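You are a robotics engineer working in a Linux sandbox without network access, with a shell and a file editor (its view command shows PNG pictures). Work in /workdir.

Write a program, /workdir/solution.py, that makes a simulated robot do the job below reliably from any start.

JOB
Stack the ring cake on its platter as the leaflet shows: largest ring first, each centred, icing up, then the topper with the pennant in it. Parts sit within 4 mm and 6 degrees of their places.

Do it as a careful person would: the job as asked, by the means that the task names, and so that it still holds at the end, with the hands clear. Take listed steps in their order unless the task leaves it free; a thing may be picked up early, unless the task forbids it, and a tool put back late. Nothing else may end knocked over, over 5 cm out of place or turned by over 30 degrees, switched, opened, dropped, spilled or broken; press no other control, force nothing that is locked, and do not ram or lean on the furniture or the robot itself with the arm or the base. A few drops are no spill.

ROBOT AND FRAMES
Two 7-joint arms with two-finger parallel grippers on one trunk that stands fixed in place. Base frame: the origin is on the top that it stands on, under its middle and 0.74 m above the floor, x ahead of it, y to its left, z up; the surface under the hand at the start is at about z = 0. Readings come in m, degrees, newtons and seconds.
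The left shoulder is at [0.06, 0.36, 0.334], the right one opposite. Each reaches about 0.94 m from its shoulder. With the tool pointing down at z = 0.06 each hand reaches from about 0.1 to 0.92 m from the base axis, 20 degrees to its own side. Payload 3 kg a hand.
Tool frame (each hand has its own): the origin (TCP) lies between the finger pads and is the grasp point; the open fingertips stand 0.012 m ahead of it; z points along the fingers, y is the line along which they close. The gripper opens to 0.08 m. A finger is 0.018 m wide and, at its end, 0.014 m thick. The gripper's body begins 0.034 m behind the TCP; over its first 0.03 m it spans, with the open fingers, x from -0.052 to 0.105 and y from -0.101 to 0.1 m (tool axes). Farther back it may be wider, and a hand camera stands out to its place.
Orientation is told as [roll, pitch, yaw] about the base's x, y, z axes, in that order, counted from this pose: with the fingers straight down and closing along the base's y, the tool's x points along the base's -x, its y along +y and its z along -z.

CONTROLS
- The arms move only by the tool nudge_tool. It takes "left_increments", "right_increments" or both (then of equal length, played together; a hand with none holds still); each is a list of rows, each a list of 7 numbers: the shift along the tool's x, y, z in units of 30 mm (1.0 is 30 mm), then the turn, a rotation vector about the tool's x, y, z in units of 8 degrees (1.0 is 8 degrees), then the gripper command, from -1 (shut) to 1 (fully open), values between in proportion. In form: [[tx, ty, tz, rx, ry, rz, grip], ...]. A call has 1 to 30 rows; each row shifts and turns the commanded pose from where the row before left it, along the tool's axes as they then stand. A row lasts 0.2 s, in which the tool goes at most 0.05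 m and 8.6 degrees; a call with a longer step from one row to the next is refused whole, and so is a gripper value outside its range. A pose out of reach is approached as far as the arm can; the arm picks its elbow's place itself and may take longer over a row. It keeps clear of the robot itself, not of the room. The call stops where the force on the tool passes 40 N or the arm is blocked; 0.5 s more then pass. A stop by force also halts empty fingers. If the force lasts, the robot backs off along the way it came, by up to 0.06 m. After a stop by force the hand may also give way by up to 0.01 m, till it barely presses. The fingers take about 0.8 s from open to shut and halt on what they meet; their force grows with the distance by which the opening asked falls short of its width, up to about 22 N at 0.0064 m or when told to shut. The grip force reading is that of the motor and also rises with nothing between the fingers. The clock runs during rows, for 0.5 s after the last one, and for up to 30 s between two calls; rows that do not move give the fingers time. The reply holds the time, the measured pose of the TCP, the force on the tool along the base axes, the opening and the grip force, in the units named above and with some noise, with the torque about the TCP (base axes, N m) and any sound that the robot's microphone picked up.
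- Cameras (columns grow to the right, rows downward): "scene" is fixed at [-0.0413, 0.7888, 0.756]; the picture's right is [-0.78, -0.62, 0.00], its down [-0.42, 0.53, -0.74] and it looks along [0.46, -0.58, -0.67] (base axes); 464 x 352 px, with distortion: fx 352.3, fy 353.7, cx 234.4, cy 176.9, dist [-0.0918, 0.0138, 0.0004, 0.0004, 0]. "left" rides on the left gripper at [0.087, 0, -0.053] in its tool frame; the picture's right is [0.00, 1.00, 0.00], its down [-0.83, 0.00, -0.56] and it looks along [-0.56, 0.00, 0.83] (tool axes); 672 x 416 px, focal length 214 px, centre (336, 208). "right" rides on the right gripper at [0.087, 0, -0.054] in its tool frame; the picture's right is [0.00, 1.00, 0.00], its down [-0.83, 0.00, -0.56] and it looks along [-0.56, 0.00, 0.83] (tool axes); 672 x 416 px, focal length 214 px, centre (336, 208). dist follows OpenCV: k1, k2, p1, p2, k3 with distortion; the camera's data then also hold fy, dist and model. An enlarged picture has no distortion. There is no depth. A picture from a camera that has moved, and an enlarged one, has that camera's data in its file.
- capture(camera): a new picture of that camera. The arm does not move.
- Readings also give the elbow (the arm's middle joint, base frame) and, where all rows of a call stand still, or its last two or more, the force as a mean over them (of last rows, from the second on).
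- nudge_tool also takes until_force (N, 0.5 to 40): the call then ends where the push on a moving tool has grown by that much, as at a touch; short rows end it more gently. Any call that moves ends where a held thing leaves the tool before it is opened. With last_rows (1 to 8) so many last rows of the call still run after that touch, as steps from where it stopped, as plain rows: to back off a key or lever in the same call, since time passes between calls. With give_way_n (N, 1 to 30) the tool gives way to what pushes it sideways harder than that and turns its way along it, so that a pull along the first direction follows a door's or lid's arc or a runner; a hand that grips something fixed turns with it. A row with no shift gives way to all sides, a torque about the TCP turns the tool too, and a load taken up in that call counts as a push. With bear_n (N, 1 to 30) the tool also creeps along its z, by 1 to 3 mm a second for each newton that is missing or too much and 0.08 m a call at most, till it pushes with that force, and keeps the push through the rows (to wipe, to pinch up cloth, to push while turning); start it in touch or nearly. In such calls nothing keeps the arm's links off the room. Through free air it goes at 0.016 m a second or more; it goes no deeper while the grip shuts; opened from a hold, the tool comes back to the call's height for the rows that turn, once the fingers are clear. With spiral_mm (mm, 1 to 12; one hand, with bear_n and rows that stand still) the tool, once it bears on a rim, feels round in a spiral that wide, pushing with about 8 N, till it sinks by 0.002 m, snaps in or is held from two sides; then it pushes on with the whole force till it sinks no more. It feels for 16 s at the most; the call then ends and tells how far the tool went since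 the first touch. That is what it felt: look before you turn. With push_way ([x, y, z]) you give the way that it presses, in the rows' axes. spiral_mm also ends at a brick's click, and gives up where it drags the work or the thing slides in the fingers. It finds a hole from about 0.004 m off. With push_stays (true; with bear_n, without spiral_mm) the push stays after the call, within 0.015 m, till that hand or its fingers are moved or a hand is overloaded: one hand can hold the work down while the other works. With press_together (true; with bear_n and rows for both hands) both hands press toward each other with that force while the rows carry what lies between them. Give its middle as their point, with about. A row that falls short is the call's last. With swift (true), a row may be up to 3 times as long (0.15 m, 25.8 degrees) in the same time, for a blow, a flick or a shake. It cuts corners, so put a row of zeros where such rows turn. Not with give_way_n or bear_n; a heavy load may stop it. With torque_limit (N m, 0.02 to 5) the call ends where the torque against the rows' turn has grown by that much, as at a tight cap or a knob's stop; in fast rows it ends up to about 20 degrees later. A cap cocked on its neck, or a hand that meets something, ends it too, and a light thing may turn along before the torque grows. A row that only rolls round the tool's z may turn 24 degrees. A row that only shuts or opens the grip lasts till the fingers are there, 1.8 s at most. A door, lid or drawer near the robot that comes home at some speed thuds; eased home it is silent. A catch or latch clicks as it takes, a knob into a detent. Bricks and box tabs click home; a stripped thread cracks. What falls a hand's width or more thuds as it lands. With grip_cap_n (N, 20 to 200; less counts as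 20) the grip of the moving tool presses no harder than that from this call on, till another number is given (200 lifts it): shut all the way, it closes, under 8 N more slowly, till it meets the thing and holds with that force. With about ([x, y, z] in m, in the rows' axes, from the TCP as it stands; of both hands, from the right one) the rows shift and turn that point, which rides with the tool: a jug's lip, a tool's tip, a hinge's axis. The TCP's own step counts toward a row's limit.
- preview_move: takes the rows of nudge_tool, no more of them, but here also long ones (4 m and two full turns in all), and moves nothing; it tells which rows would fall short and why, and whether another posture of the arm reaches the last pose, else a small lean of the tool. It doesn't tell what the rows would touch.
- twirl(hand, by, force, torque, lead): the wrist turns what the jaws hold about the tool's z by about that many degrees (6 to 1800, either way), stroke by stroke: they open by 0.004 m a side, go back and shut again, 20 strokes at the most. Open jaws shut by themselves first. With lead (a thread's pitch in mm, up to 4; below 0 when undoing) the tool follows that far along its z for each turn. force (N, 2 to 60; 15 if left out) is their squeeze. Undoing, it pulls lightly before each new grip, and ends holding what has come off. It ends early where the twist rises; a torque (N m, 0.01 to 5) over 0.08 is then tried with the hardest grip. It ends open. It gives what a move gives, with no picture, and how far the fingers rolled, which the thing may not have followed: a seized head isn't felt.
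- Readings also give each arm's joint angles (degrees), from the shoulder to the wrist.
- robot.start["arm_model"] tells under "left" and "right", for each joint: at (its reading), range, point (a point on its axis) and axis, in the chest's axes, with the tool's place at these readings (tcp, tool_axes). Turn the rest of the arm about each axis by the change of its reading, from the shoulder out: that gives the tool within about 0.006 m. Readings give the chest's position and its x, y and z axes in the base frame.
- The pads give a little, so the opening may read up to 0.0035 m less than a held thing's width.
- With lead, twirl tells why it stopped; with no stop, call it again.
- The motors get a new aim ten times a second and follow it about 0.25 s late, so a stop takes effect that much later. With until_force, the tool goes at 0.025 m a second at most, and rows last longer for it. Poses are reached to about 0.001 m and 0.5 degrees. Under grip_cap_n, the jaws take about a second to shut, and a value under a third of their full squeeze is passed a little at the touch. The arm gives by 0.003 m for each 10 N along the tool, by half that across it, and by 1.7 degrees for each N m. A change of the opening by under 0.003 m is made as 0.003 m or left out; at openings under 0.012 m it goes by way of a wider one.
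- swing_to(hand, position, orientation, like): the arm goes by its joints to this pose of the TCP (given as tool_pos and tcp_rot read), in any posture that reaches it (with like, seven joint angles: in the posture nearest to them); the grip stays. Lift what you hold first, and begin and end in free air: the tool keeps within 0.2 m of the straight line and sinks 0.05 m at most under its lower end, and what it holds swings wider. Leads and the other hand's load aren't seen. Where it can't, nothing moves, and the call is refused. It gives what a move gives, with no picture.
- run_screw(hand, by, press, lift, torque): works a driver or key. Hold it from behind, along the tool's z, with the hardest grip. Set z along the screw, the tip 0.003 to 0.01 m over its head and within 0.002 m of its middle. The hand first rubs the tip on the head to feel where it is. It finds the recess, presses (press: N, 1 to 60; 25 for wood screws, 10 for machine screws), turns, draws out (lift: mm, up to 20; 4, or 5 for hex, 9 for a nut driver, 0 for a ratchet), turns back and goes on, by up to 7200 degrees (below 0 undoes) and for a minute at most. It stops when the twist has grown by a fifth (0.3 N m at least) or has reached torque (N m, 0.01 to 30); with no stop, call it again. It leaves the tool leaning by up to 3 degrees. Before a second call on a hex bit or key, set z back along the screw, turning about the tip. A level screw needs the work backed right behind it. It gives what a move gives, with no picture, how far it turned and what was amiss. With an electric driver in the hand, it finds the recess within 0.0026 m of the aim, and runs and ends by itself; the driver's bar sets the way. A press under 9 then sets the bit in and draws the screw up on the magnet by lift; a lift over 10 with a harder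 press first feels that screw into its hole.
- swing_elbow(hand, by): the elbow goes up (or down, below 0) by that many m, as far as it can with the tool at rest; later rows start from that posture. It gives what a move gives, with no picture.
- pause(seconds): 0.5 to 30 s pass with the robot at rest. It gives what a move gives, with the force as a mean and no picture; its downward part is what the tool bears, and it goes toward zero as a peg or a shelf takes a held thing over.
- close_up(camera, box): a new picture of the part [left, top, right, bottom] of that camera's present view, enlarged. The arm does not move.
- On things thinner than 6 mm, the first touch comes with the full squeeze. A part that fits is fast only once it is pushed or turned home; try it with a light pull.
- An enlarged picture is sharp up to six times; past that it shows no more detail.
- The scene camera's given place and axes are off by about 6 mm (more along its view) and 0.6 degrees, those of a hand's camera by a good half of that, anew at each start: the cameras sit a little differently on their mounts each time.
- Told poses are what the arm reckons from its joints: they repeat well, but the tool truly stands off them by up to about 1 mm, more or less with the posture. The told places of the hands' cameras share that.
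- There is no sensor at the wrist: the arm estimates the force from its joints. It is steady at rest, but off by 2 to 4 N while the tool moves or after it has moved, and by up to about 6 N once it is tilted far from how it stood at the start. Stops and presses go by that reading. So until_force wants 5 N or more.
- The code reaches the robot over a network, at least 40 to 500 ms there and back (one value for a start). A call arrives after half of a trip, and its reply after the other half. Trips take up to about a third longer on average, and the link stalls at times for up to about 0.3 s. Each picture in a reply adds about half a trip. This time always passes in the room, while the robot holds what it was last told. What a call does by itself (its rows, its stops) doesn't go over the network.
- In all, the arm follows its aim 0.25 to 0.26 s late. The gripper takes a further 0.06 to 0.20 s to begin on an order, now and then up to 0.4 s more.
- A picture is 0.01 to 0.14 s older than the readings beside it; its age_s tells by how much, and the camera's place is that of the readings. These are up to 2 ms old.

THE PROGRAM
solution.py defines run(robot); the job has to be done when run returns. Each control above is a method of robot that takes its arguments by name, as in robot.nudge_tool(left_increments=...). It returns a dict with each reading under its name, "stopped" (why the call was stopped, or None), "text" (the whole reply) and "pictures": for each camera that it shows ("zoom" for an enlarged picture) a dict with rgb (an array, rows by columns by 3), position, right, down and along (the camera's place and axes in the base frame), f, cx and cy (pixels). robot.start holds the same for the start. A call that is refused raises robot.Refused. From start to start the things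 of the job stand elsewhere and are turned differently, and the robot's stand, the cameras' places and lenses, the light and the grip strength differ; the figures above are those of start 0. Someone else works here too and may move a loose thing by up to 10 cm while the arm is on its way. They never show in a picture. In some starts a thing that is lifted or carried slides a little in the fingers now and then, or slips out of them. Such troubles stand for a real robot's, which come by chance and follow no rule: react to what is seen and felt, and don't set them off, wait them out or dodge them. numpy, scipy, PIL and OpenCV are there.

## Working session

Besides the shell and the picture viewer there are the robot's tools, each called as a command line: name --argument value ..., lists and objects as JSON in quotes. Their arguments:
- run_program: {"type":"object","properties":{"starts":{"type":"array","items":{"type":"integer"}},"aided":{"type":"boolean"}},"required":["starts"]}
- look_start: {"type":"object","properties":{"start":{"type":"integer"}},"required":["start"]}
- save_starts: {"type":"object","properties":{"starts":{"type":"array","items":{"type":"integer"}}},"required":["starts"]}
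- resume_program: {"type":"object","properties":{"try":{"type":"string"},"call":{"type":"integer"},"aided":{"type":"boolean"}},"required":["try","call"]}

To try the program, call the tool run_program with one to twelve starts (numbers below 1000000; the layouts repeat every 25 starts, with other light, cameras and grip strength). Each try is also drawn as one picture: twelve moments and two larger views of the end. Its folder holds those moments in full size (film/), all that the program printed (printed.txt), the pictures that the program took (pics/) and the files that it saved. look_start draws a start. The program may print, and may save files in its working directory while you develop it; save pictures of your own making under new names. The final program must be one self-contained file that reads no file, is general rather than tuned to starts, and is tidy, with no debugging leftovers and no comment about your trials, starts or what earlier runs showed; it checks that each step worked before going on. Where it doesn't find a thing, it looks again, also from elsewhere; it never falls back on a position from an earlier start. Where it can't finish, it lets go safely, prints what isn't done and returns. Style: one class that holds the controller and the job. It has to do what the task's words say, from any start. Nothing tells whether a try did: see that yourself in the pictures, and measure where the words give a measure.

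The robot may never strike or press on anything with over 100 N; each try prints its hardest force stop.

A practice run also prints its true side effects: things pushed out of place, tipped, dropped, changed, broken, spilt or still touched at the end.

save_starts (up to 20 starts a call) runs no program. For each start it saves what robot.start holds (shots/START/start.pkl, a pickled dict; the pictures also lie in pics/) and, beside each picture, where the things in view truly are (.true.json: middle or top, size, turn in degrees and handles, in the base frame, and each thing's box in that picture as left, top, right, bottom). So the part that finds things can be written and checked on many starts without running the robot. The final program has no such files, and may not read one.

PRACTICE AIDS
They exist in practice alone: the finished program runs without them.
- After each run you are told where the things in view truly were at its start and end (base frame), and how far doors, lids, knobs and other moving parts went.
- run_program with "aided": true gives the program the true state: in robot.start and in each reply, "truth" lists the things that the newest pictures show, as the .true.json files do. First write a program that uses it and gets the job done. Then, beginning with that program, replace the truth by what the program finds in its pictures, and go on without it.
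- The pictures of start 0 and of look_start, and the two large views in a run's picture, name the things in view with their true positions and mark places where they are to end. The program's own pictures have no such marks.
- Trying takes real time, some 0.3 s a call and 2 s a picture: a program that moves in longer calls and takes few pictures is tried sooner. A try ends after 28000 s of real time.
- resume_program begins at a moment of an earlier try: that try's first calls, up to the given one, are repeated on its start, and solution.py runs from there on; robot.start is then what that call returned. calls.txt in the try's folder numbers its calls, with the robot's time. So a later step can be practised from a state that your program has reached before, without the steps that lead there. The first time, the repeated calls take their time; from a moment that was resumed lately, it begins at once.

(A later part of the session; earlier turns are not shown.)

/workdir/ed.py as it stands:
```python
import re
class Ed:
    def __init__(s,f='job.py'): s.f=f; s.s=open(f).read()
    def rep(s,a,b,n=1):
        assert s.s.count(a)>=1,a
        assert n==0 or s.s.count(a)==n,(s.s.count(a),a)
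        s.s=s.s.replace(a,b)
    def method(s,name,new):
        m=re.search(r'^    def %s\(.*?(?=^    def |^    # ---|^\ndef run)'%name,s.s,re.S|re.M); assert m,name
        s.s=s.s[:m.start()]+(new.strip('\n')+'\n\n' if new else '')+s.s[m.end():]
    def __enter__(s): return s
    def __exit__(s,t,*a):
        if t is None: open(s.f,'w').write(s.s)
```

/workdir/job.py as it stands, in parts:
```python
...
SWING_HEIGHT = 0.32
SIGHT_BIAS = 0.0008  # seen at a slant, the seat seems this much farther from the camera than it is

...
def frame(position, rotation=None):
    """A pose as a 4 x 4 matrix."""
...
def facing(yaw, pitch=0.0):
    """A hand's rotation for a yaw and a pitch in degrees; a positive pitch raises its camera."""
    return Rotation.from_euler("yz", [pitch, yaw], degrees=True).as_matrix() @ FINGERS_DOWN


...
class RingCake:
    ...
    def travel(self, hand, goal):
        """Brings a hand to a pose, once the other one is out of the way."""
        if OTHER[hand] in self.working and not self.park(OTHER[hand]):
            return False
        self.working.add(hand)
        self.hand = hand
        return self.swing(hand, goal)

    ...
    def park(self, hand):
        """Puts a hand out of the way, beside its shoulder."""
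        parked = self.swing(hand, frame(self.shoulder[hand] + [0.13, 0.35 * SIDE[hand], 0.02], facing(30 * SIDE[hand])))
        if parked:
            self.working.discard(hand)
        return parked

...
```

```bash
cd /workdir; sed -n 560,900p solution.py
```

```text
                weighted = slopes.T / (1 + ((misses - slopes @ change) / tolerances) ** 2)
                change = np.linalg.solve(weighted @ slopes + np.eye(len(spread)),
                                         weighted @ misses - state / np.maximum(spread, 1e-12))
            state += change * spread

    def screens(self, name, poses):
        """The balls that may hide a part of the thing."""
        shapes = [np.zeros((0, 4))]
        carried = {load[0]: self.tool(hand) @ load[1] for hand, load in self.held.items() if load}
        on_top = name in self.stack or name in carried
        for other, pose in {**self.things, **carried, **poses}.items():
            if other not in (name, "platter") and not (on_top and other in self.stack):
                shape = self.shape(other)
                shapes.append(np.c_[place_points(pose, shape[:, :3]), shape[:, 3]])
        return np.vstack(shapes)

    def probes(self, name, stance):
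        """Pairs of points in a thing's frame, and the contrast that is expected from the first to the second."""
        if name in RINGS:
            middle = mid_radius(name)
            return [(circle(middle + side * 0.006, 0.008, 16), circle(middle + side * 0.0145, 0.008, 16), WARM / 0.8)
                    for side in (1, -1)]
        if name == "platter":
            return [(circle(radius, 0, 32), circle(0.0812, 0, 32), LIGHT / 0.3) for radius in (0.076, 0.086)]
        if name == "topper" and upright(stance):
            return [(circle(0.006, 0.026, 12), circle(0.026, 0.026, 12), RED / 0.6)]
        if name == "topper" and stance[2, 2] < -0.8:
            flange = circle(0.012, 0, 12)
            return [(flange, 1.9 * flange, LIGHT / 0.8), (0.25 * flange - PEG_LENGTH * UP, flange, WARM / 0.3),
                    (flange, 1.9 * flange, WARM / 0.25)]
        if name == "topper":
            arc = circle(TOPPER_RADIUS, 0, 8)[3:6]
            low, white, high, flange = (arc + height * UP for height in (0.0115, 0.0195, 0.027, 0.003))
            return [(low, white, RED / 0.6), (high, white, RED / 0.6), (low, flange * [1.3, 1.3, 1], RED / 0.6),
                    (high[::2], high[::2] * [0, 2.4, 1], RED / 0.6), (flange * [1.3, 1.3, 1], low, LIGHT / 0.5)]
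        flag = np.array([[0, -0.01, 0.059], [0, -0.01, 0.069], [0, -0.018, 0.064], [0, -0.028, 0.064]])
        pairs = [(np.outer([0.03, 0.037, 0.044, 0.05], UP), flag, WARM / 1.2), (np.tile(KNOB, (4, 1)), flag, WARM / 2)]
        if upright(stance):
            return pairs + [(np.tile(KNOB, (6, 1)), circle(0.01, KNOB[2], 6), WARM / 0.6)]
        stick = np.outer([0.005, 0.018, 0.032, 0.046, 0.082], UP)
        aside = unit(np.cross(stance[2, :3], UP)) * 0.009
        around = np.array([[0, -0.024, 0.048], [0, -0.033, 0.054], [0, -0.033, 0.075], [0, -0.022, 0.081]])
        pairs += [(np.repeat(around, 3, axis=0), np.tile(flag[:3], (4, 1)), BLUE / 0.3)]
        return pairs + [(stick, stick + side * aside, WARM / 0.6) for side in (1, -1)]

    def ground(self, height):
        """A level grid of points, 2 mm apart, over the space ahead of the robot."""
        x, y = np.meshgrid(np.arange(0.08, 0.66, 0.002), np.arange(-0.5, 0.75, 0.002), indexing="ij")
        return np.stack([x, y, np.full_like(x, height)], axis=-1)

    def search(self, name, views, stances):
        """Slides a thing's probes over the board in each stance and returns the best pose with its score."""
        best, best_score, ground, area = None, 0.0, self.ground(0), self.area
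        for other in set(RINGS) & set(self.things) - {name}:
            if name in RINGS and abs(other - name) < 35:
                area = area & (np.linalg.norm(ground[..., :2] - self.things[other][:2, 3], axis=2) > 0.015)
        for view in views:
            plans = {}
            for stance in stances:
                score, count = 0, 0
                for first, second, contrast in self.probes(name, stance):
                    for pair in zip(place_points(stance, first), place_points(stance, second)):
                        values = []
                        for x, y, z in np.rint(np.array(pair) / 0.002).astype(int):
                            key = (z, *contrast)
                            if key not in plans:
                                plan = self.sample(view, self.ground(z * 0.002)) @ contrast.astype(np.float32)
                                plans[key] = np.pad(plan, 50, constant_values=np.nan)
                            values.append(plans[key][50 + x:x - 50, 50 + y:y - 50])
                        score, count = score + np.fmin(np.fmax(values[0] - values[1], 0), 1), count + 1
                score = cv2.GaussianBlur(score / count, (0, 0), 0.8) * area
                cell = np.unravel_index(score.argmax(), score.shape)
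                if score[cell] > best_score:
                    best, best_score = frame(ground[cell]) @ stance, score[cell]
        return best, best_score

    # ------------------------------------------------------------------ finding

    def find_board(self, views):
        """Finds the board as the large cool-coloured patch on the table, and each camera's colour cast on it."""
        ground = self.ground(BOARD_HEIGHT)
        warmth = np.nan_to_num(np.fmin.reduce([self.sample(view, ground) @ WARM for view in views]), nan=1)
        level = np.percentile(warmth, 15)
        rows = longest_run((warmth < level + 0.12).mean(1) > 0.12)
        columns = longest_run((warmth[rows[0]:rows[1] + 1] < level + 0.35).mean(0) > 0.15)
        if level > 0.15 or np.ptp(rows) < 120 or np.ptp(columns) < 350:
            return False
        self.board = ground[rows, columns, :2]
        self.area = np.all(np.abs(ground[..., :2] - self.board.mean(0)) < np.ptp(self.board, axis=0) / 2 + 0.02, axis=2)
        self.fixtures = fences(self.board)
        for view in views:
            colours = self.sample(view, ground)[self.area]
            bare = colours[colours @ WARM < np.nanpercentile(colours @ WARM, 50)]
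            self.cast[view.hand] += np.median(bare, axis=0) - BOARD_COLOUR
        return True

    def stances(self, name):
        """The ways in which a thing may rest, each as a list of poses; the usual one comes first."""
        if name == "pennant":  # standing, lying on the board, lying along the platter's rim
            ways = [(-0.001, 0, [0], 30), (0.003, 89, [0, 180], 6), (0.023, 89, [35, 145], 6)]
        elif name == "topper":  # standing, lying, upside down
            ways = [(0.013, 0, [0], 360), (0.016, 99, [0], 12), (TOPPER_HEIGHT, 180, [0], 360)]
        elif name == "platter":
            ways = [(PLATTER_HEIGHT, 0, [0], 360)]
        else:  # flat, leaning on something
            ways = [(0, 0, [0], 360), (0.01, 20, [0], 45)]
        return [[frame((BOARD_HEIGHT + height) * UP, Rotation.from_euler("zyz", angles, degrees=True).as_matrix())
                 for angles in product(rolls, [tilt], range(0, 360, step))] for height, tilt, rolls, step in ways]

    def spot(self, name, views, ways=None):
        """Searches the views for a thing, and notes the pose that explains its colours and its outline best."""
        best, best_score = None, 0
        for rank, stances in enumerate(ways or self.stances(name)):
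            pose, score = self.search(name, views, stances)
            if score > 0.45:
                poses, share, _ = self.fit(views, {name: (pose, (0.005, 0.004, 0.2) if rank else (0.005, 0, 0))}, 0.004)
                score += share[name] - 0.08 * (rank > 0)
                if share[name] > 0.45 and score > best_score:
                    best, best_score = poses[name], score
        if best is not None:
            self.note(name, best)
        return best is not None

    def note(self, name, pose):
        """Notes where a thing is; what stands on the platter goes with it."""
        if name == "platter" and self.stack:
            shift = frame(pose[:3, 3] - self.things[name][:3, 3])
            self.things.update({part: shift @ self.things[part] for part in self.stack})
        self.things[name] = pose
        self.home.setdefault(name, pose)

    def see(self, view, name, shifts=([0, 0, 0],)):
        """Tells whether a resting thing is about where it was, or at one of the shifts from there, and notes it."""
        spread, reach = ((0.002, 0, 0.02), 0.003) if name == "pennant" else ((0.01, 0, 0), 0.01)
        if not upright(self.things[name]):
            spread, reach = (0.003, 0.0005, 0.04), 0.005
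        fits = []
        for shift in shifts:
            fits.append(self.fit([view], {name: (frame(shift) @ self.things[name], spread)}, reach))
            if fits[-1][1][name] > 0.9:
                break
        poses, share, _ = max(fits, key=lambda fit: fit[1][name])
        found = share[name] > (0.25 if name == "pennant" else 0.45)
        if found:
            self.note(name, poses[name])
        return found

    def find(self, name):
        """Looks for a thing from above: first where it was last, then all along the board."""
        spots = [self.things[name][:2, 3]] if name in self.things else []
        spots += list(self.board.mean(0) + [(0, 0), (0, 0.28), (0, -0.28), (-0.08, 0.14), (-0.08, -0.14)])
        for spot in spots:
            hand = "left" if spot[1] > 0.15 else "right"
            view = self.look_down(hand, spot, 0.36)
            if view and self.spot(name, [view]):
                if self.things[name][2, 2] > 0.99 and name != "pennant":
                    return True
                spot = self.things[name][:2, 3]
                views = [self.look_down(hand, spot + shift, 0.25) for shift in ((0.05, 0.07), (0.05, -0.07))]
                if self.spot(name, [view, *filter(None, views)]):
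                    return True
        return False

    def enlarge(self, view, name):
        """Returns an enlarged picture of the ring below the camera, and its pose, with the height told by its size."""
        pose = self.things[name]
        view = self.look(view.hand, place_points(pose, RING_HEIGHT * UP), 1750 * (view.eye - pose)[2, 3] / (name + 15))
        return view, self.fit([view], {name: (pose, (0.002, 0.01, 0))}, 0.003)[0][name]

    def shows_icing(self, view, name, pose):
        """Tells whether the white marks of icing are seen on the outer slope of a ring."""
        warmth = self.sample(view, place_points(pose, circle(mid_radius(name) + 0.0048, 0.0115, 720))[None]) @ WARM
        return np.mean(warmth < 0.7 * np.nanmedian(warmth)) > 0.02

    def hole_is_clear(self, view, name, pose):
        """Tells whether a ring's hole is free of bright crust, as it is unless the ring beneath lies astray."""
        radii = np.r_[mid_radius(name), (name / 2000 - RING_WALL) * np.linspace(0.3, 0.85, 8)]
        points = np.stack([place_points(pose, circle(radius, RING_HEIGHT / 2, 90)) for radius in radii])
        gold = np.exp(self.sample(view, points)) @ WARM
        return np.mean(gold[1:] > 0.62 * np.nanmedian(gold[0])) < 0.08

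    def browning(self, name, upper):
        """The spectrum of a ring's browning along the circle on which ring `upper` rests, or None if it isn't seen."""
        centre = self.things[name][:3, 3]
        view = self.look_down(self.hand, centre, centre[2] + 0.2)
        if not view or not self.see(view, name):
            return None
        view, pose = self.enlarge(view, name)
        radii = mid_radius(upper) + np.linspace(0, 0.003, 16)
        rounded = np.maximum(np.abs(radii - mid_radius(name)) - 0.0027, 0)
        heights = RING_HEIGHT - 0.0055 + np.sqrt(0.0055 ** 2 - rounded ** 2)
        points = np.stack([place_points(pose, circle(*band, 360)) for band in zip(radii, heights)])
        bands = (self.sample(view, points) @ RED).reshape(4, 4, -1).mean(1)
        spectrum = np.fft.rfft(np.nan_to_num(bands - np.nanmean(bands)))[:, :25] * np.sqrt(np.arange(25))
        spectrum[:, :3] = 0
        return spectrum / np.linalg.norm(spectrum)

    def find_turn(self, name):
        """Notes how a ring is turned against the one that is to bear it, by the pattern of browning that they share."""
        lower, upper = self.browning(name + 10, name), self.browning(name, name)
        if lower is not None and upper is not None:
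            match = 180 * np.fft.irfft(np.sum(upper * lower.conj(), axis=0), 360)
            if match.max() > 0.55:
                self.things[name] = self.things[name] @ frame(0, turn(np.radians(match.argmax()) * UP))

    def survey(self):
        """Finds the board and the things on it, and calibrates the hands' cameras on the rings."""
        for x, pitch in ((0.42, 22), (0.38, 10), (0.46, 0)):
            views = [self.look(hand) for hand, y in (("right", -0.1), ("left", 0.34))
                     if self.travel(hand, frame([x, y, 0.28], facing(0, pitch)))]
            if self.find_board(views):
                break
        else:
            return False
        for name in (*RINGS, "platter", "topper", "pennant"):
            pose, score = self.search(name, views, self.stances(name)[0])
            if score > 0.45:
                self.things[name] = pose
        for hand, y, yaw, pitch in (("left", 0.27, -110, 10), ("left", 0.17, 70, 0),
                                    ("right", -0.23, 110, 10), ("right", -0.03, -70, 0)):
            pose = frame([*(self.board.mean(0) + [0.04, y]), 0.16], facing(yaw, pitch))
            while self.clearance(pose, self.hand_boxes(self.opening[hand]), self.obstacles()) < 0.03:
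                pose = raised(pose, 0.01)
            if self.travel(hand, pose):
                views.append(self.look(hand))
        rings = {name: (self.things[name], (0.01, 0.0002, 0)) for name in RINGS if name in self.things}
        if len(rings) < 3:
            return False
        self.mount = self.fit(views, rings, 0.012, camera_error=(0.004, 0.007))[2]
        for view in (*views, *self.camera.values()):
            view.eye = view.eye @ self.mount[view.hand]
        self.find_board(views[:2])
        for name in (*RINGS, "platter", "topper", "pennant"):
            if not self.spot(name, views, self.stances(name)[:1]):
                self.things.pop(name, None)
        for name, holder in (("topper", (0.005, 0.024)), ("pennant", (0.01, 0.018))):
            if name in self.things:
                self.fixtures = np.vstack([self.fixtures, [*self.things[name][:2, 3], *holder]])
        return "platter" in self.things or self.find("platter")

    # ------------------------------------------------------------------ planning

    def seat(self, name):
        """The pose in which a part is to end. Each ring is turned against the one below, so that it beds in calmly."""
        platter = self.things["platter"][:3, 3]
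        if name in RINGS:
            level = RINGS.index(name)
            return frame(platter + level * RING_HEIGHT * UP, turn(np.radians(15) * level * UP))
        if name == "topper":
            axis = 0.75 * self.things[RINGS[-1]][:2, 3] + 0.25 * platter[:2]
            return frame([*axis, platter[2] + len(RINGS) * RING_HEIGHT])
        return frame(place_points(self.things["topper"], (TOPPER_HEIGHT - SOCKET_DEPTH) * UP))

    def off_centre(self, pose):
        """The distance of a pose from the platter's axis."""
        return np.hypot(*(pose - self.things["platter"])[:2, 3])

    def grip_plan(self, name):
        """Returns the opening to arrive with, the opening that holds, and the fingers' offset from the axis."""
        if name == "topper":
            return 0.042, 0.017, 0.0
        if name == "pennant":
            return 0.024, 0.0, 0.0
        if name <= WIDEST_ACROSS:
            return min(0.08, name / 1000 + 0.018), name / 1000 - 0.005, 0.0
        hole = name / 2000 - RING_WALL
        reach = min(np.sqrt(hole ** 2 - FINGER_HALF ** 2), 0.0507)
        touch = 2 * (reach - FINGER_THICK)
        return touch - 0.013, touch + 0.0024, 1.05 * (np.sqrt(hole ** 2 - reach ** 2) - FINGER_HALF)

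    def grasp(self, name, yaw, pitch):
        """The pose of the hand in the frame of the thing that it holds."""
        rotation, lean = facing(yaw, pitch), np.radians(pitch)
        if name in RINGS:
            back = TIP_AHEAD + (FINGER_HALF * np.sin(lean) - 0.0065) / np.cos(lean)
            return frame(0.008 * UP - back * rotation[:, 2] + self.grip_plan(name)[2] * facing(yaw)[:, 0], rotation)
        if abs(pitch) < 45:
            return frame((0.02 if name == "topper" else 0.071) * UP, rotation)
        height, back = (0.02, 0.006) if name == "topper" else (0.044, 0.01 + FINGER_HALF * np.cos(lean))
        return frame(height * UP - back * rotation[:, 2], rotation)

    def wide_enough(self, name, grip):
        """The opening with which to arrive for a grip; one that lies askew to the part needs more."""
        slant = abs(grip[2, 1])
        if name == "pennant":
            return (0.024 + 0.014 * slant) / np.sqrt(1.001 - slant ** 2)
        return 0.056 if name == "topper" and slant > 0.1 else self.grip_plan(name)[0]

    def grip_choices(self, hand, name, pose, pitch):
        """The ways to hold a thing in a pose with level jaws: score, roll of the wrist, yaw and pose of the hand."""
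        boxes = self.hand_boxes(self.grip_plan(name)[0])
        below = ("platter", *self.stack) if self.off_centre(pose) < OVER_CAKE and pitch >= 0 else ()
        balls = self.obstacles(name, *below)
        balls = balls[np.linalg.norm(balls[:, :2] - pose[:2, 3], axis=1) < 0.25]
        choices = []
        for yaw in range(0, 360, 10):
            grasp = pose @ self.grasp(name, yaw, pitch)
            ease = min(self.ease(hand, grasp), self.ease(hand, raised(grasp, 0.05)))
            if ease > 0 and abs(grasp[2, 1]) < 0.1 and (upright(pose) or (grasp[2, 2] < -0.85 and grasp[2, 0] > -0.2)):
                room = min(self.clearance(raised(grasp, z), boxes, balls) for z in (0, 0.03, 0.07))
                if room > 0.001:
                    choices.append((ease + 2 * min(room / 0.012, 1), self.posture(hand, grasp)[2], yaw, grasp))
        return choices

    def plan(self, name):
        """Chooses how to bring a part to its seat: the hand, its grip on the part, and its pose at the end.

        A ring that lies far astray on the cake, or on a bad bed, goes back to the board to bare the one beneath.
        """
        best, best_score, pose = None, -np.inf, self.things[name]
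        astray = name in RINGS and name in self.stack and (self.undermined or self.off_centre(pose) > 0.006)
        target = self.home[name] if astray else self.seat(name)
        pitches = (-85, -75) if not upright(pose) else (0,) if name == "pennant" else (0, 10, 18, 24, 32, 40)
        for hand, pitch in product(HANDS, pitches):
            picks, drops = (self.grip_choices(hand, name, place, pitch) for place in (pose, target))
            effort = abs(pose[1, 3] - self.shoulder[hand][1]) + upright(pose) * pitch / 25
            roll = self.posture(hand, self.aim[hand])[2]
            for (pick_score, pick_roll, yaw, _), (drop_score, drop_roll, drop_yaw, release) in product(picks, drops):
                twist = 0 if sideways(release) else abs(drop_roll - pick_roll)
                if twist > 150 or (name in RINGS[1:] and (drop_yaw - yaw) % 30):
                    continue
                if name == "pennant" and yaw % 180 != 90 * upright(pose):
                    continue
                score = pick_score + drop_score - twist / 150 - abs(pick_roll - roll) / 500 - effort
                score += 0.5 * (name not in RINGS and drop_yaw == yaw)
                if score > best_score:
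                    best, best_score = (hand, self.grasp(name, yaw, pitch), release), score
        return best

    def plan_detour(self, name):
        """Chooses how to bring a fallen part to the open middle of the board, turned handily for the next grip.

        A part that is pinched askew swings square to the jaws, and needs room for that. A topper that stands
        on its head is set down at a slant, so that it comes to lie.
        """
        best, best_score, pose, balls = None, -np.inf, self.things[name], self.obstacles(name)
        heading, inverted = np.degrees(np.arctan2(pose[1, 2], pose[0, 2])), pose[2, 2] < -0.8
        if name == "topper":
            heights, back, period, pitches = (0.0105,), 0.003, 90, (0, -12) if inverted else (0, -12, 12, 25)
        else:
            heights, back, period, pitches = (0.044, 0.028, 0.012), 0.01, 180, (0, -6, 6)
```

```bash
cd /workdir; sed -n 900,1252p solution.py
```

```text
            heights, back, period, pitches = (0.044, 0.028, 0.012), 0.01, 180, (0, -6, 6)
        for hand, yaw, pitch, height in product(HANDS, range(0, 360, 10), pitches, heights):
            rotation = facing(heading + yaw, pitch)
            point = place_points(pose, height * UP) - (back + FINGER_HALF * abs(rotation[2, 0])) * rotation[:, 2]
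            grasp = frame(point, rotation)
            grip = np.linalg.inv(pose) @ grasp
            ease = min(self.ease(hand, grasp), self.ease(hand, raised(grasp, 0.05)))
            if ease <= 0 or self.wide_enough(name, grip) > 0.08:
                continue
            boxes = self.hand_boxes(self.wide_enough(name, grip))
            room = min(self.clearance(raised(grasp, z), boxes, balls) for z in (0, 0.03, 0.07))
            askew = 0 if inverted else (yaw / period + 0.5) % 1 - 0.5
            squared = frame(point, turn(np.radians(askew * period) * UP)) @ frame(-point) @ pose
            loaded = self.hand_boxes(0, (name, np.linalg.inv(grasp) @ squared))
            room = min(room, self.clearance(grasp, loaded, balls) + 0.002)
            for aside in range(-80, 81, 40) if room > 0.001 else ():
                turned = facing(85 + aside + yaw, 44 if inverted else pitch)
                release = frame([*self.board.mean(0) + [0, -0.15], point[2]], turned)
                score = ease + self.ease(hand, release) + 3 * min(room / 0.008, 1) - 4 * abs(askew)
                score += 20 * height - abs(pitch) / 30 - abs(aside) / 100
                if self.ease(hand, release) > 0 and score > best_score:
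                    best, best_score = (hand, grip, release), score
        return best

    def plan_sweep(self, name):
        """Chooses a hand and a level stroke of its shut fingertips that pushes a part into the open."""
        best, best_score, pose = None, -np.inf, self.things[name]
        middle = place_points(pose, (0.042 if name == "pennant" else 0.01) * UP)
        boxes, balls, others = self.hand_boxes(0), self.obstacles(), self.obstacles(name)
        offsets = sorted(np.arange(-0.027, 0.028, 0.003), key=abs)
        for heading, yaw, pitch in product(range(0, 360, 10), range(0, 360, 90), (0, -16)):
            way, aside = facing(heading).T[:2]
            rotation = facing(heading + yaw, pitch)
            tip = np.r_[middle[:2], BOARD_HEIGHT + FINGER_HALF * abs(rotation[2, 0])]
            for offset in offsets:
                stroke = [frame(tip + along * way + offset * aside - TIP_AHEAD * rotation[:, 2], rotation)
                          for along in np.linspace(-0.065, 0.035, 5)]
                if all(self.clearance(place, boxes, others) > 0.002 for place in stroke) and all(
                        self.clearance(raised(stroke[0], z), boxes, balls) > 0.002 for z in (0, 0.03, 0.07)):
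                    break
            else:
                continue
            pushed = self.hand_boxes(0, (name, np.linalg.inv(stroke[1]) @ pose))
            freed = min(self.clearance(place, pushed, others) for place in stroke[3:])
            for hand in HANDS:
                ease = min(self.ease(hand, stroke[0]), self.ease(hand, stroke[-1]))
                score = ease + min(freed / 0.01, 1) - 200 * abs(offset) - 3 * way @ pose[:3, 2] * (name == "pennant")
                score -= 10 * np.linalg.norm(stroke[-1][:2, 3] - self.board.mean(0))
                if ease > 0 and freed > -0.002 and score > best_score:
                    best, best_score = (hand, stroke[0], 0.1 * way), score
        return best

    # ------------------------------------------------------------------ handling

    def take_hold(self, hand, name):
        """Closes the fingers on a thing, or spreads them in a large ring, and tells whether they met it."""
        hold = self.grip_plan(name)[1]
        if name not in RINGS:
            return self.set_opening(hand, hold)[0] > hold + 0.003
        if name <= WIDEST_ACROSS:
            self.set_opening(hand, hold)
            for _ in range(4):  # on a soft ring the fingers overshoot before they come to rest
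                width, force = self.set_opening(hand, hold)
                if width > hold - 0.002 and force > 0.6:
                    return True
            return force > 0.6
        for asked in (hold, min(hold + 0.0031, 0.08)):
            if asked - self.set_opening(hand, asked)[0] > 0.001:
                return True
        return False

    def let_go(self, hand, name):
        """Frees the fingers and draws the hand back."""
        if self.held[hand]:
            self.things[name] = self.tool(hand) @ self.held[hand][1]
        self.held[hand] = None
        free, width = self.grip_plan(name)[0], self.readings[hand + "_gripper_width"]
        self.set_opening(hand, free if name in RINGS else max(free, min(width + 0.015, 0.06)))
        way = -self.aim[hand][:3, 2] if sideways(self.aim[hand]) else UP
        self.move(hand, [frame(0.04 * way) @ self.aim[hand]], step=0.015)

    def lower(self, hand, path, step=0.002):
        """Lowers the hand gently. Returns by how much it fell short, as when it touched something."""
        self.move(hand, path, step=step, until_force=5)
        return self.aim[hand][2, 3] - path[-1][2, 3]

    def see_held(self, hand):
        """Returns the pose of the held ring or topper in the tool's frame, or None if it is not seen there."""
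        name, held = self.held[hand]
        pose = self.tool(hand) @ held
        view = self.look(hand, place_points(pose, 0.015 * UP), 2.5) if name == "topper" else self.look(hand)
        squeeze = np.eye(4)
        if name in RINGS and name <= WIDEST_ACROSS:
            squeeze[:3, :3] += (view.opening * 1000 / name - 1) * np.outer(held[1, :3], held[1, :3])
        fits = [self.fit([view], {name: (raised(pose, -slide) @ squeeze, (0.002, give, 0.03))}, 0.005)
                for slide, give in ((0, 0), (0.005, 0.003), (0.011, 0.003))]
        shares = np.array([fit[1][name] for fit in fits])
        best = np.argmax(shares + [0.08, 0, 0])
        seen = np.linalg.inv(view.tool) @ fits[best][0][name] @ np.linalg.inv(squeeze)
        slide = np.linalg.norm((seen - held)[:3, 3])
        if shares[best] < 0.4 or slide > 0.014:
            return None
        if name in RINGS and slide < 0.002:
            seen[:3, 3] = held[:3, 3]
        return seen if shares[best] > 0.75 or (shares[best] > 0.6 and slide > 0.003) else held

    def check_hold(self, hand):
        """Tells whether the hand still has its load, by touch and by sight, and notes how it lies in the fingers."""
        name, held = self.held[hand]
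        felt = self.feels_hold(hand)
        seen = self.see_held(hand) if name != "pennant" else None
        if felt or (seen is not None and seen is not held):
            self.held[hand] = (name, held if seen is None else seen)
            return True
        self.upset = True
        self.let_go(hand, name)
        return False

    def pick(self, hand, name, grip):
        """Takes a thing, after two more looks at it on the way down. Fails if it has moved or isn't held well."""
        self.opening[hand] = self.wide_enough(name, grip)
        guide = "platter" if name in self.stack else name
        for height in (0.075, 0.03):
            before = self.things[name]
            above = raised(before @ grip, height)
            if not (self.travel(hand, above) if height > 0.05 else self.move(hand, [above])):
                return False
            small = guide in ("topper", "pennant")
            view = self.look(hand, place_points(before, 0.035 * UP), 2) if small else self.look(hand)
            if not self.see(view, guide) or np.linalg.norm((self.things[name] - before)[:3, 3]) > 0.006:
                return False
        grasp = self.things[name] @ grip
        self.move(hand, [raised(grasp, 0.024)], settle=0)
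        if name == "pennant" and not upright(self.things[name]):
            short = self.lower(hand, [raised(grasp, 0.004), raised(grasp, -0.004)], 0.0015) - 0.008
            self.move(hand, [raised(self.aim[hand], -0.0007)])
        else:
            short = self.lower(hand, [grasp], 0.003)
        if short > 0.002 or not self.take_hold(hand, name):
            self.let_go(hand, name)
            return False
        held = np.linalg.inv(self.tool(hand)) @ self.things[name]
        held[1, 3] = 0  # the fingers centre what they hold
        self.held[hand] = (name, held)
        if name in self.stack:
            self.stack.remove(name)
        self.move(hand, [raised(grasp, 0.03)], step=0.012)
        if self.check_hold(hand) and name in RINGS and np.linalg.norm((self.held[hand][1] - held)[:3, 3]) > 0.004:
            self.set_down(hand, grasp)
        return self.held[hand] is not None

    def set_down(self, hand, release):
        """Sets the load down on what lies below the given pose of the hand."""
        name = self.held[hand][0]
        above = raised(release, 0.03)
        if self.swing(hand, above) if sideways(self.aim[hand]) else self.cross(hand, above):
            self.lower(hand, [raised(release, 0.001)])
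        self.let_go(hand, name)

    def sweep(self, hand, start, stroke):
        """Feels for the board with shut fingers and strokes gently along it, just clear of it."""
        self.opening[hand] = 0
        if self.travel(hand, raised(start, 0.07)) and self.lower(hand, [raised(start, 0.004)], 0.004) < 0.002:
            self.lower(hand, [raised(start, -0.003)], 0.001)
            self.move(hand, [raised(self.aim[hand], 0.0015)])
            self.move(hand, [frame(stroke) @ self.aim[hand]], step=0.004, until_force=7)
        self.move(hand, [raised(self.aim[hand], 0.05)])

    def over_seat(self, hand, rotation, gap):
        """The pose of the hand in which what it holds stands upright, that far above its seat."""
        name, held = self.held[hand]
        rotation = turn(np.cross(rotation @ held[:3, 2], UP)) @ rotation
        return frame(self.seat(name)[:3, 3] + gap * UP - rotation @ held[:3, 3], rotation)

    def carry(self, hand, rotation):
        """Brings the load over its seat, and looks from there whether the platter is still where it was."""
        name = self.held[hand][0]
        gap = {"topper": PEG_LENGTH, "pennant": SOCKET_DEPTH + 0.006}.get(name, 0) + 0.014
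        for _ in range(4):
            goal, before = self.over_seat(hand, rotation, gap), self.things["platter"]
            route = self.swing if sideways(goal) else self.cross
            if not route(hand, goal) or (name == "topper" and not self.check_hold(hand)):
                return False
            if not sideways(goal) and not self.see(self.look(hand), "platter"):
                self.move(hand, [raised(goal, 0.08)])
                if not self.spot("platter", [self.look(hand)]):
                    return False
            elif np.linalg.norm(self.things["platter"] - before) < 0.004:
                return self.feels_hold(hand)
        return False

    def put(self, hand, rotation):
        """Lowers a ring or the topper onto its seat and lets go once it is down."""
        name = self.held[hand][0]
        gaps = (PEG_LENGTH + 0.006, 0.0012) if name == "topper" else (0.008, 0.0023 if name > 80 else 0.0033)
        path = [frame(SIGHT_BIAS * rotation[:, 0] * [1, 1, 0]) @ self.over_seat(hand, rotation, gap) for gap in gaps]
        if self.lower(hand, path, 0.003) > 0.002:
            self.move(hand, [raised(path[0], 0.008)])
            return False
        self.let_go(hand, name)
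        return True

    def sight_pennant(self, hand, guesses):
        """Measures the pennant against the topper with the cameras of both hands."""
        point = self.things["topper"][:3, 3] + 0.06 * UP
        views = [self.look(hand, point + 0.015 * UP, 1.3 if sideways(self.aim[hand]) else 2),
                 self.look(OTHER[hand], point, 3.5)]
        topper = self.fit(views, {"topper": (self.things["topper"], (0.003, 0.002, 0.02))}, 0.005)[0]["topper"]
        base = {"topper": (topper, (0.002, 0.002, 0.02))}
        fits = [self.fit(views, {**base, "pennant": (guess, (0.002, 0.002, 0.04))}, 0.002) for guess in guesses]
        poses, share, _ = max(fits, key=lambda fit: fit[1]["pennant"])
        if min(share.values()) < 0.5:
            return None
        self.things["topper"] = poses["topper"]
        return poses["pennant"]

    def insert(self, hand, rotation):
        """Guides the pennant's foot into the topper while the other hand's camera watches from the side."""
        watcher, turned = OTHER[hand], facing(135 * SIDE[hand], -37)
        eye = self.things["topper"][:3, 3] + 0.04 * UP - 0.26 * turned @ [-0.56, 0, 0.83]
        self.working.add(watcher)
        if not self.cross(watcher, frame(eye - turned @ CAMERA, turned)):
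            return False
        aside = np.cross(rotation[:, 1], UP)
        offsets = [y * aside - z * UP for y in (0, -0.003, 0.003) for z in np.arange(-0.003, 0.016, 0.003)]
        for attempt in range(6):
            expected = self.tool(hand) @ self.held[hand][1]
            pose = self.sight_pennant(hand, [frame(offset) @ expected for offset in offsets])
            if pose is None or not self.feels_hold(hand):
                return False
            self.held[hand] = ("pennant", np.linalg.inv(self.tool(hand)) @ pose)
            miss = pose[:3, 3] - place_points(self.things["topper"], TOPPER_HEIGHT * UP)
            if miss[2] < 0.005 and np.hypot(*miss[:2]) < 0.0006 + 0.0002 * attempt:
                break
            lag = (self.aim[hand] - self.tool(hand))[:3, 3] * [1, 1, 0] * (miss[2] < 0.005)
            path = [frame(lag) @ self.over_seat(hand, rotation, SOCKET_DEPTH + gap) for gap in (0.01, 0.003)]
            self.move(hand, path, step=0.003)
            offsets = [-z * UP for z in np.arange(0, 0.01, 0.003)]
        else:
            return False
        if self.lower(hand, [raised(self.aim[hand], 0.002 - SOCKET_DEPTH - miss[2])]) > 0.008:
            self.move(hand, [self.over_seat(hand, rotation, SOCKET_DEPTH + 0.02)], step=0.01)
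            return False
        self.let_go(hand, "pennant")
        return True

    # ------------------------------------------------------------------ the job

    def see_seated(self, name):
        """Looks for a part on top of the cake, and notes its pose if it is there."""
        seat = self.seat(name)
        if name == "pennant":
            guess = frame(seat[:3, 3], self.things[name][:3, :3])
            pose = self.sight_pennant(self.hand, [guess]) if len(self.working) == 2 else None
            self.things[name] = guess if pose is None else pose
            return pose is not None
        self.things[name], self.undermined = seat, False
        view = self.look_down(self.hand, seat[:3, 3], max(0.3, seat[2, 3] + 0.2))
        shifts = np.vstack([[0, 0, 0], circle(0.015, 0, 8), circle(0.03, 0, 12)])
        if not (view and self.see(view, "platter") and self.see(view, name, shifts if name in RINGS else shifts[:1])):
            return False
        if name in RINGS and self.off_centre(self.things[name]) < 0.006:
            view, pose = self.enlarge(view, name)
            sunk = pose[2, 3] < seat[2, 3] - RING_HEIGHT / 2
            self.things[name] = frame([*pose[:2, 3], seat[2, 3] - sunk * RING_HEIGHT], seat[:3, :3])
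            self.undermined = sunk or not self.hole_is_clear(view, name, pose)
            self.icing_up = self.shows_icing(view, name, pose)
        return True

    def check(self, name):
        """Finds a part anew, on the cake if it was last over it, and tells whether it sits in its place."""
        if self.off_centre(self.things[name]) < OVER_CAKE:
            if name not in self.stack:
                self.stack.append(name)
            if self.see_seated(name):
                pose, beneath = self.things[name], self.things[("platter", *PARTS)[PARTS.index(name)]]
                level = pose[2, 2] > np.cos(np.radians(5)) and abs((pose - self.seat(name))[2, 3]) < 0.003
                centred = name == "pennant" or self.off_centre(pose) < 0.003
                return level and centred and np.hypot(*(pose - beneath)[:2, 3]) < 0.0033 and not self.undermined
            self.stack.remove(name)
        if not self.find(name):
            del self.things[name]
        return False

    def install(self, name, hand, grip, release):
        """Takes a part and brings it to its seat or to a spot on the board; what can't be placed is put back."""
        if not self.pick(hand, name, grip):
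            return
        if self.off_centre(release @ np.linalg.inv(grip)) > OVER_CAKE:
            self.upset = name in RINGS
            self.set_down(hand, release)
            return
        for _ in range(3):
            deliver = self.insert if name == "pennant" else self.put
            if (self.carry(hand, release[:3, :3]) and deliver(hand, release[:3, :3])) or not self.held[hand]:
                return
            if not self.feels_hold(hand) and not self.check_hold(hand):
                return
            if OTHER[hand] in self.working:
                self.park(OTHER[hand])
        self.set_down(hand, self.things[name] @ grip)
        self.find("platter")
        self.upset = True

    def attempt(self, name):
        """Does the next thing that brings a part nearer to its seat."""
        if name in RINGS[1:] and name not in self.stack:
            self.find_turn(name)
        pose = self.things[name]
        plan = self.plan(name) or (not upright(pose) and name not in RINGS and self.plan_detour(name))
        if plan:
            self.install(name, *plan)
        elif name not in self.stack and (name in RINGS or not upright(pose)):
            plan = self.plan_sweep(name)
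            if plan:
                self.sweep(*plan)

    def build(self):
        """Installs the parts in their order, and steps back if the one beneath has been upset."""
        attempts = dict.fromkeys(PARTS, 0)
        while self.done < len(PARTS):
            name = PARTS[self.done]
            attempts[name] += 1
            if attempts[name] > 10 or not (name in self.things or self.find(name)):
                return
            self.upset = False
            self.attempt(name)
            if self.check(name):
                if not self.icing_up:
                    print(f"The ring of {name} mm lies icing down, and the hands cannot turn it over.")
                    return
                self.done += 1
            elif self.upset and self.done and name not in self.stack and not self.check(PARTS[self.done - 1]):
                self.done -= 1

    def run(self):
        """Does the job, leaves the hands empty and clear, and tells what is not done."""
        try:
            if self.survey():
                self.build()
        except self.robot.Refused as refusal:
            print(f"The robot refused a call: {refusal}")
        for hand, load in self.held.items():
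            if load:
                self.set_down(hand, self.things[load[0]] @ np.linalg.inv(load[1]))
        for hand in sorted(self.working):
            self.park(hand)
        left = [f"ring of {name} mm" if name in RINGS else name for name in PARTS[self.done:]]
        print("Not in place: " + ", ".join(left) if left else "The cake is stacked, with topper and pennant.")


def run(robot):
    RingCake(robot).run()
```

```bash
cd /workdir; cat t36.py; python3 t36.py 048 049 050 2>&1 | tail -30; ls runs | tail -5
```

```text
import glob,re,sys,numpy as np
from collections import defaultdict
D=defaultdict(list); 
def rot(v,a): a=np.radians(a); c,s=np.cos(a),np.sin(a); return np.array([c*v[0]+s*v[1],-s*v[0]+c*v[1]])
for f in sorted(sum([glob.glob('runs/%s*/out.txt'%r) for r in sys.argv[1:]],[])):
    cur=None
    for l in open(f):
        m=re.match(r"PLAN (\w+) \('(\w+)', \(\[.*?\], (-?\d+), (\d+)\), \(\[.*?\], (-?\d+), (\d+)\)",l)
        if m: cur=dict(k=m[1],h=m[2],y0=int(m[3]),p=int(m[4]),y1=int(m[5]),f=f[5:-8]); continue
        if not cur: continue
        m=re.match(r"   held (\w+) [\d.]+ d (\S+) err (\S+) tilt",l)
        if m and 'FALLEN' not in l and 'd' not in cur: cur['d']=np.array(eval(m[2])); cur['e']=np.array(eval(m[3]))
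        m=re.match(r"   see platter [\d.]+ (\S+)",l)
        if m and 'pl' not in cur: cur['pl']=np.array(eval(m[1]))
        m=re.match(r"   check (\w+)  (\S+) true (\S+)",l)
        if m and m[1]==cur['k'] and 'd' in cur and 'pl' in cur:
            cur['seen']=np.array(eval(m[2])); cur['t']=np.array(eval(m[3])); D[cur['k'],cur['h']].append(cur); cur=None
np.set_printoptions(precision=1,suppress=True,linewidth=200)
for k in [str(x) for x in range(150,40,-10)]+['topper']:
  for h in('left','right'):
    C=D.get((k,h))
    if not C: continue
    g=lambda fn:np.array([fn(c) for c in C]); ms=lambda a:'%s±%s'%(a.mean(0),a.std(0))
    print(k,h[0],len(C),'| d',ms(g(lambda c:rot(c['d'],c['y0']))),'| e',ms(g(lambda c:np.r_[rot(c['e'],c['y0']),c['e'][2]])),'| pl',ms(g(lambda c:rot(c['pl'],c['y1']))),'| end(hand)',ms(g(lambda c:rot(c['t'],c['y1']))),'seen',ms(g(lambda c:rot(c['seen'],c['y1']))))
for grp in (['150','140','130','120','110','100','90','80'],['70','60','50'],['topper']):
    C=[c for (k,h),v in D.items() if k in grp for c in v]
    d=np.array([rot(c['d'],c['y0']) for c in C]); t=np.array([rot(c['t'],c['y1']) for c in C]); 
    for a in (0,1): print(grp[0],'xy'[a],'slope of end error on d %.2f'%np.polyfit(d[:,a],t[:,a],1)[0],'corr %.2f'%np.corrcoef(d[:,a],t[:,a])[0,1], 'd range',d[:,a].min().round(1),d[:,a].max().round(1))
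for k in ('90','70','60','50'):
  for (kk,h),v in D.items():
    if kk==k:
      for c in v:
        t=rot(c['t'],c['y1'])
        if np.hypot(t[0]-1,t[1])>1.3: print(k,c['f'],c['p'],'d',rot(c['d'],c['y0']),c['d'][2],'e',rot(c['e'],c['y0']),'pl',rot(c['pl'],c['y1']),'end',t,'seen',rot(c['seen'],c['y1']))
120 r 14 | d [0. 0.]±[0. 0.] | e [ 0.1 -0.  -0. ]±[0.7 0.5 0.3] | pl [0.4 0.5]±[0.9 0.9] | end(hand) [-0.4  0.5]±[0.5 0.8] seen [-0.5  0.5]±[0.3 0.9]
110 l 14 | d [0. 0.]±[0. 0.] | e [0.1 0.1 0. ]±[0.6 0.4 0.4] | pl [ 0.4 -0.2]±[0.3 0.5] | end(hand) [-0.2 -0.6]±[0.3 0.5] seen [-0.1 -0.5]±[0.3 0.4]
100 r 14 | d [0. 0.]±[0. 0.] | e [-0.2 -0.   0.3]±[0.8 0.4 0.4] | pl [0.4 0.4]±[0.8 0.9] | end(hand) [-0.6  0.2]±[0.7 0.8] seen [-0.5  0.3]±[0.6 0.8]
90 r 14 | d [0. 0.]±[0. 0.] | e [-0.1  0.   0.2]±[0.8 0.3 0.4] | pl [0.1 0.4]±[0.9 0.8] | end(hand) [-0.6  0.5]±[0.6 0.8] seen [-0.5  0.4]±[0.8 0.8]
80 r 14 | d [0. 0.]±[0. 0.] | e [-0.4  0.1  0.1]±[0.6 0.4 0.4] | pl [0.1 0.4]±[0.9 1. ] | end(hand) [-0.2  0.5]±[0.8 0.9] seen [-0.3  0.4]±[0.9 0.8]
70 l 14 | d [-0.2 -0. ]±[0.8 0.2] | e [-0.2 -0.1  0.3]±[0.5 0.4 0.4] | pl [ 0.4 -0.2]±[0.4 0.4] | end(hand) [-0.3 -0.2]±[0.4 0.7] seen [-0.3 -0.1]±[0.4 0.5]
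60 l 14 | d [0. 0.]±[0. 0.] | e [-0.2 -0.1  0.2]±[0.6 0.3 0.3] | pl [ 0.4 -0.2]±[0.3 0.5] | end(hand) [-0.2 -0.3]±[0.6 0.6] seen [-0.2 -0.1]±[0.6 0.5]
50 r 13 | d [0. 0.]±[0. 0.] | e [-0.1 -0.1  0. ]±[0.7 0.3 0.4] | pl [0.4 0.6]±[0.9 0.8] | end(hand) [-0.2  0.5]±[1.  0.7] seen [-0.1  0.5]±[0.9 0.7]
topper r 13 | d [0.1 0.3]±[0.3 0.8] | e [-0.3  0.3 -0.2]±[0.9 1.1 0.6] | pl [-0.1  0.2]±[0.9 1. ] | end(hand) [-0.6  0.3]±[0.4 0.8] seen [-0.2  0.2]±[0.2 0.6]
Traceback (most recent call last):
  File "/workdir/t36.py", line 28, in <module>
    for a in (0,1): print(grp[0],'xy'[a],'slope of end error on d %.2f'%np.polyfit(d[:,a],t[:,a],1)[0],'corr %.2f'%np.corrcoef(d[:,a],t[:,a])[0,1], 'd range',d[:,a].min().round(1),d[:,a].max().round(1))
                                                                        ~~~~~~~~~~^^^^^^^^^^^^^^^^^
numpy.linalg.LinAlgError: SVD did not converge in Linear Least Squares
 ** On entry to DLASCL parameter number  4 had an illegal value
 ** On entry to DLASCL parameter number  4 had an illegal value
 ** On entry to DLASCL parameter number  4 had an illegal value
 ** On entry to DLASCL parameter number  4 had an illegal value
 ** On entry to DLASCL parameter number  5 had an illegal value
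 ** On entry to DLASCL parameter number  4 had an illegal value
051_start205
051_start206
051_start207
051_start208
051_start209
```

```bash
cd /workdir; python3 - <<'E'
from ed import Ed
with Ed() as e:
    e.rep("SIGHT_BIAS = 0.0008", "SIGHT_BIAS = 0.0004")
    e.rep('''        for hand in sorted(self.working):
            self.park(hand)
        left = [''', '''        for hand in sorted(self.working):
            self.park(hand)
        self.travel("left", frame(self.shoulder["left"] + [0.42, 0.15, 0.02], facing(0)))  # leaves the cake in view
        left = [''')
E
diff job.py job_v7.py; awk 'length>120' job.py; python3 -c "import ast;ast.parse(open('job.py').read())" && cp job.py solution.py && cp job.py job_v8.py
```

```text
24c24
< SIGHT_BIAS = 0.0004  # seen at a slant, the seat seems this much farther from the camera than it is
---
> SIGHT_BIAS = 0.0008  # seen at a slant, the seat seems this much farther from the camera than it is
1247d1246
<         self.travel("left", frame(self.shoulder["left"] + [0.42, 0.15, 0.02], facing(0)))  # leaves the cake in view
```

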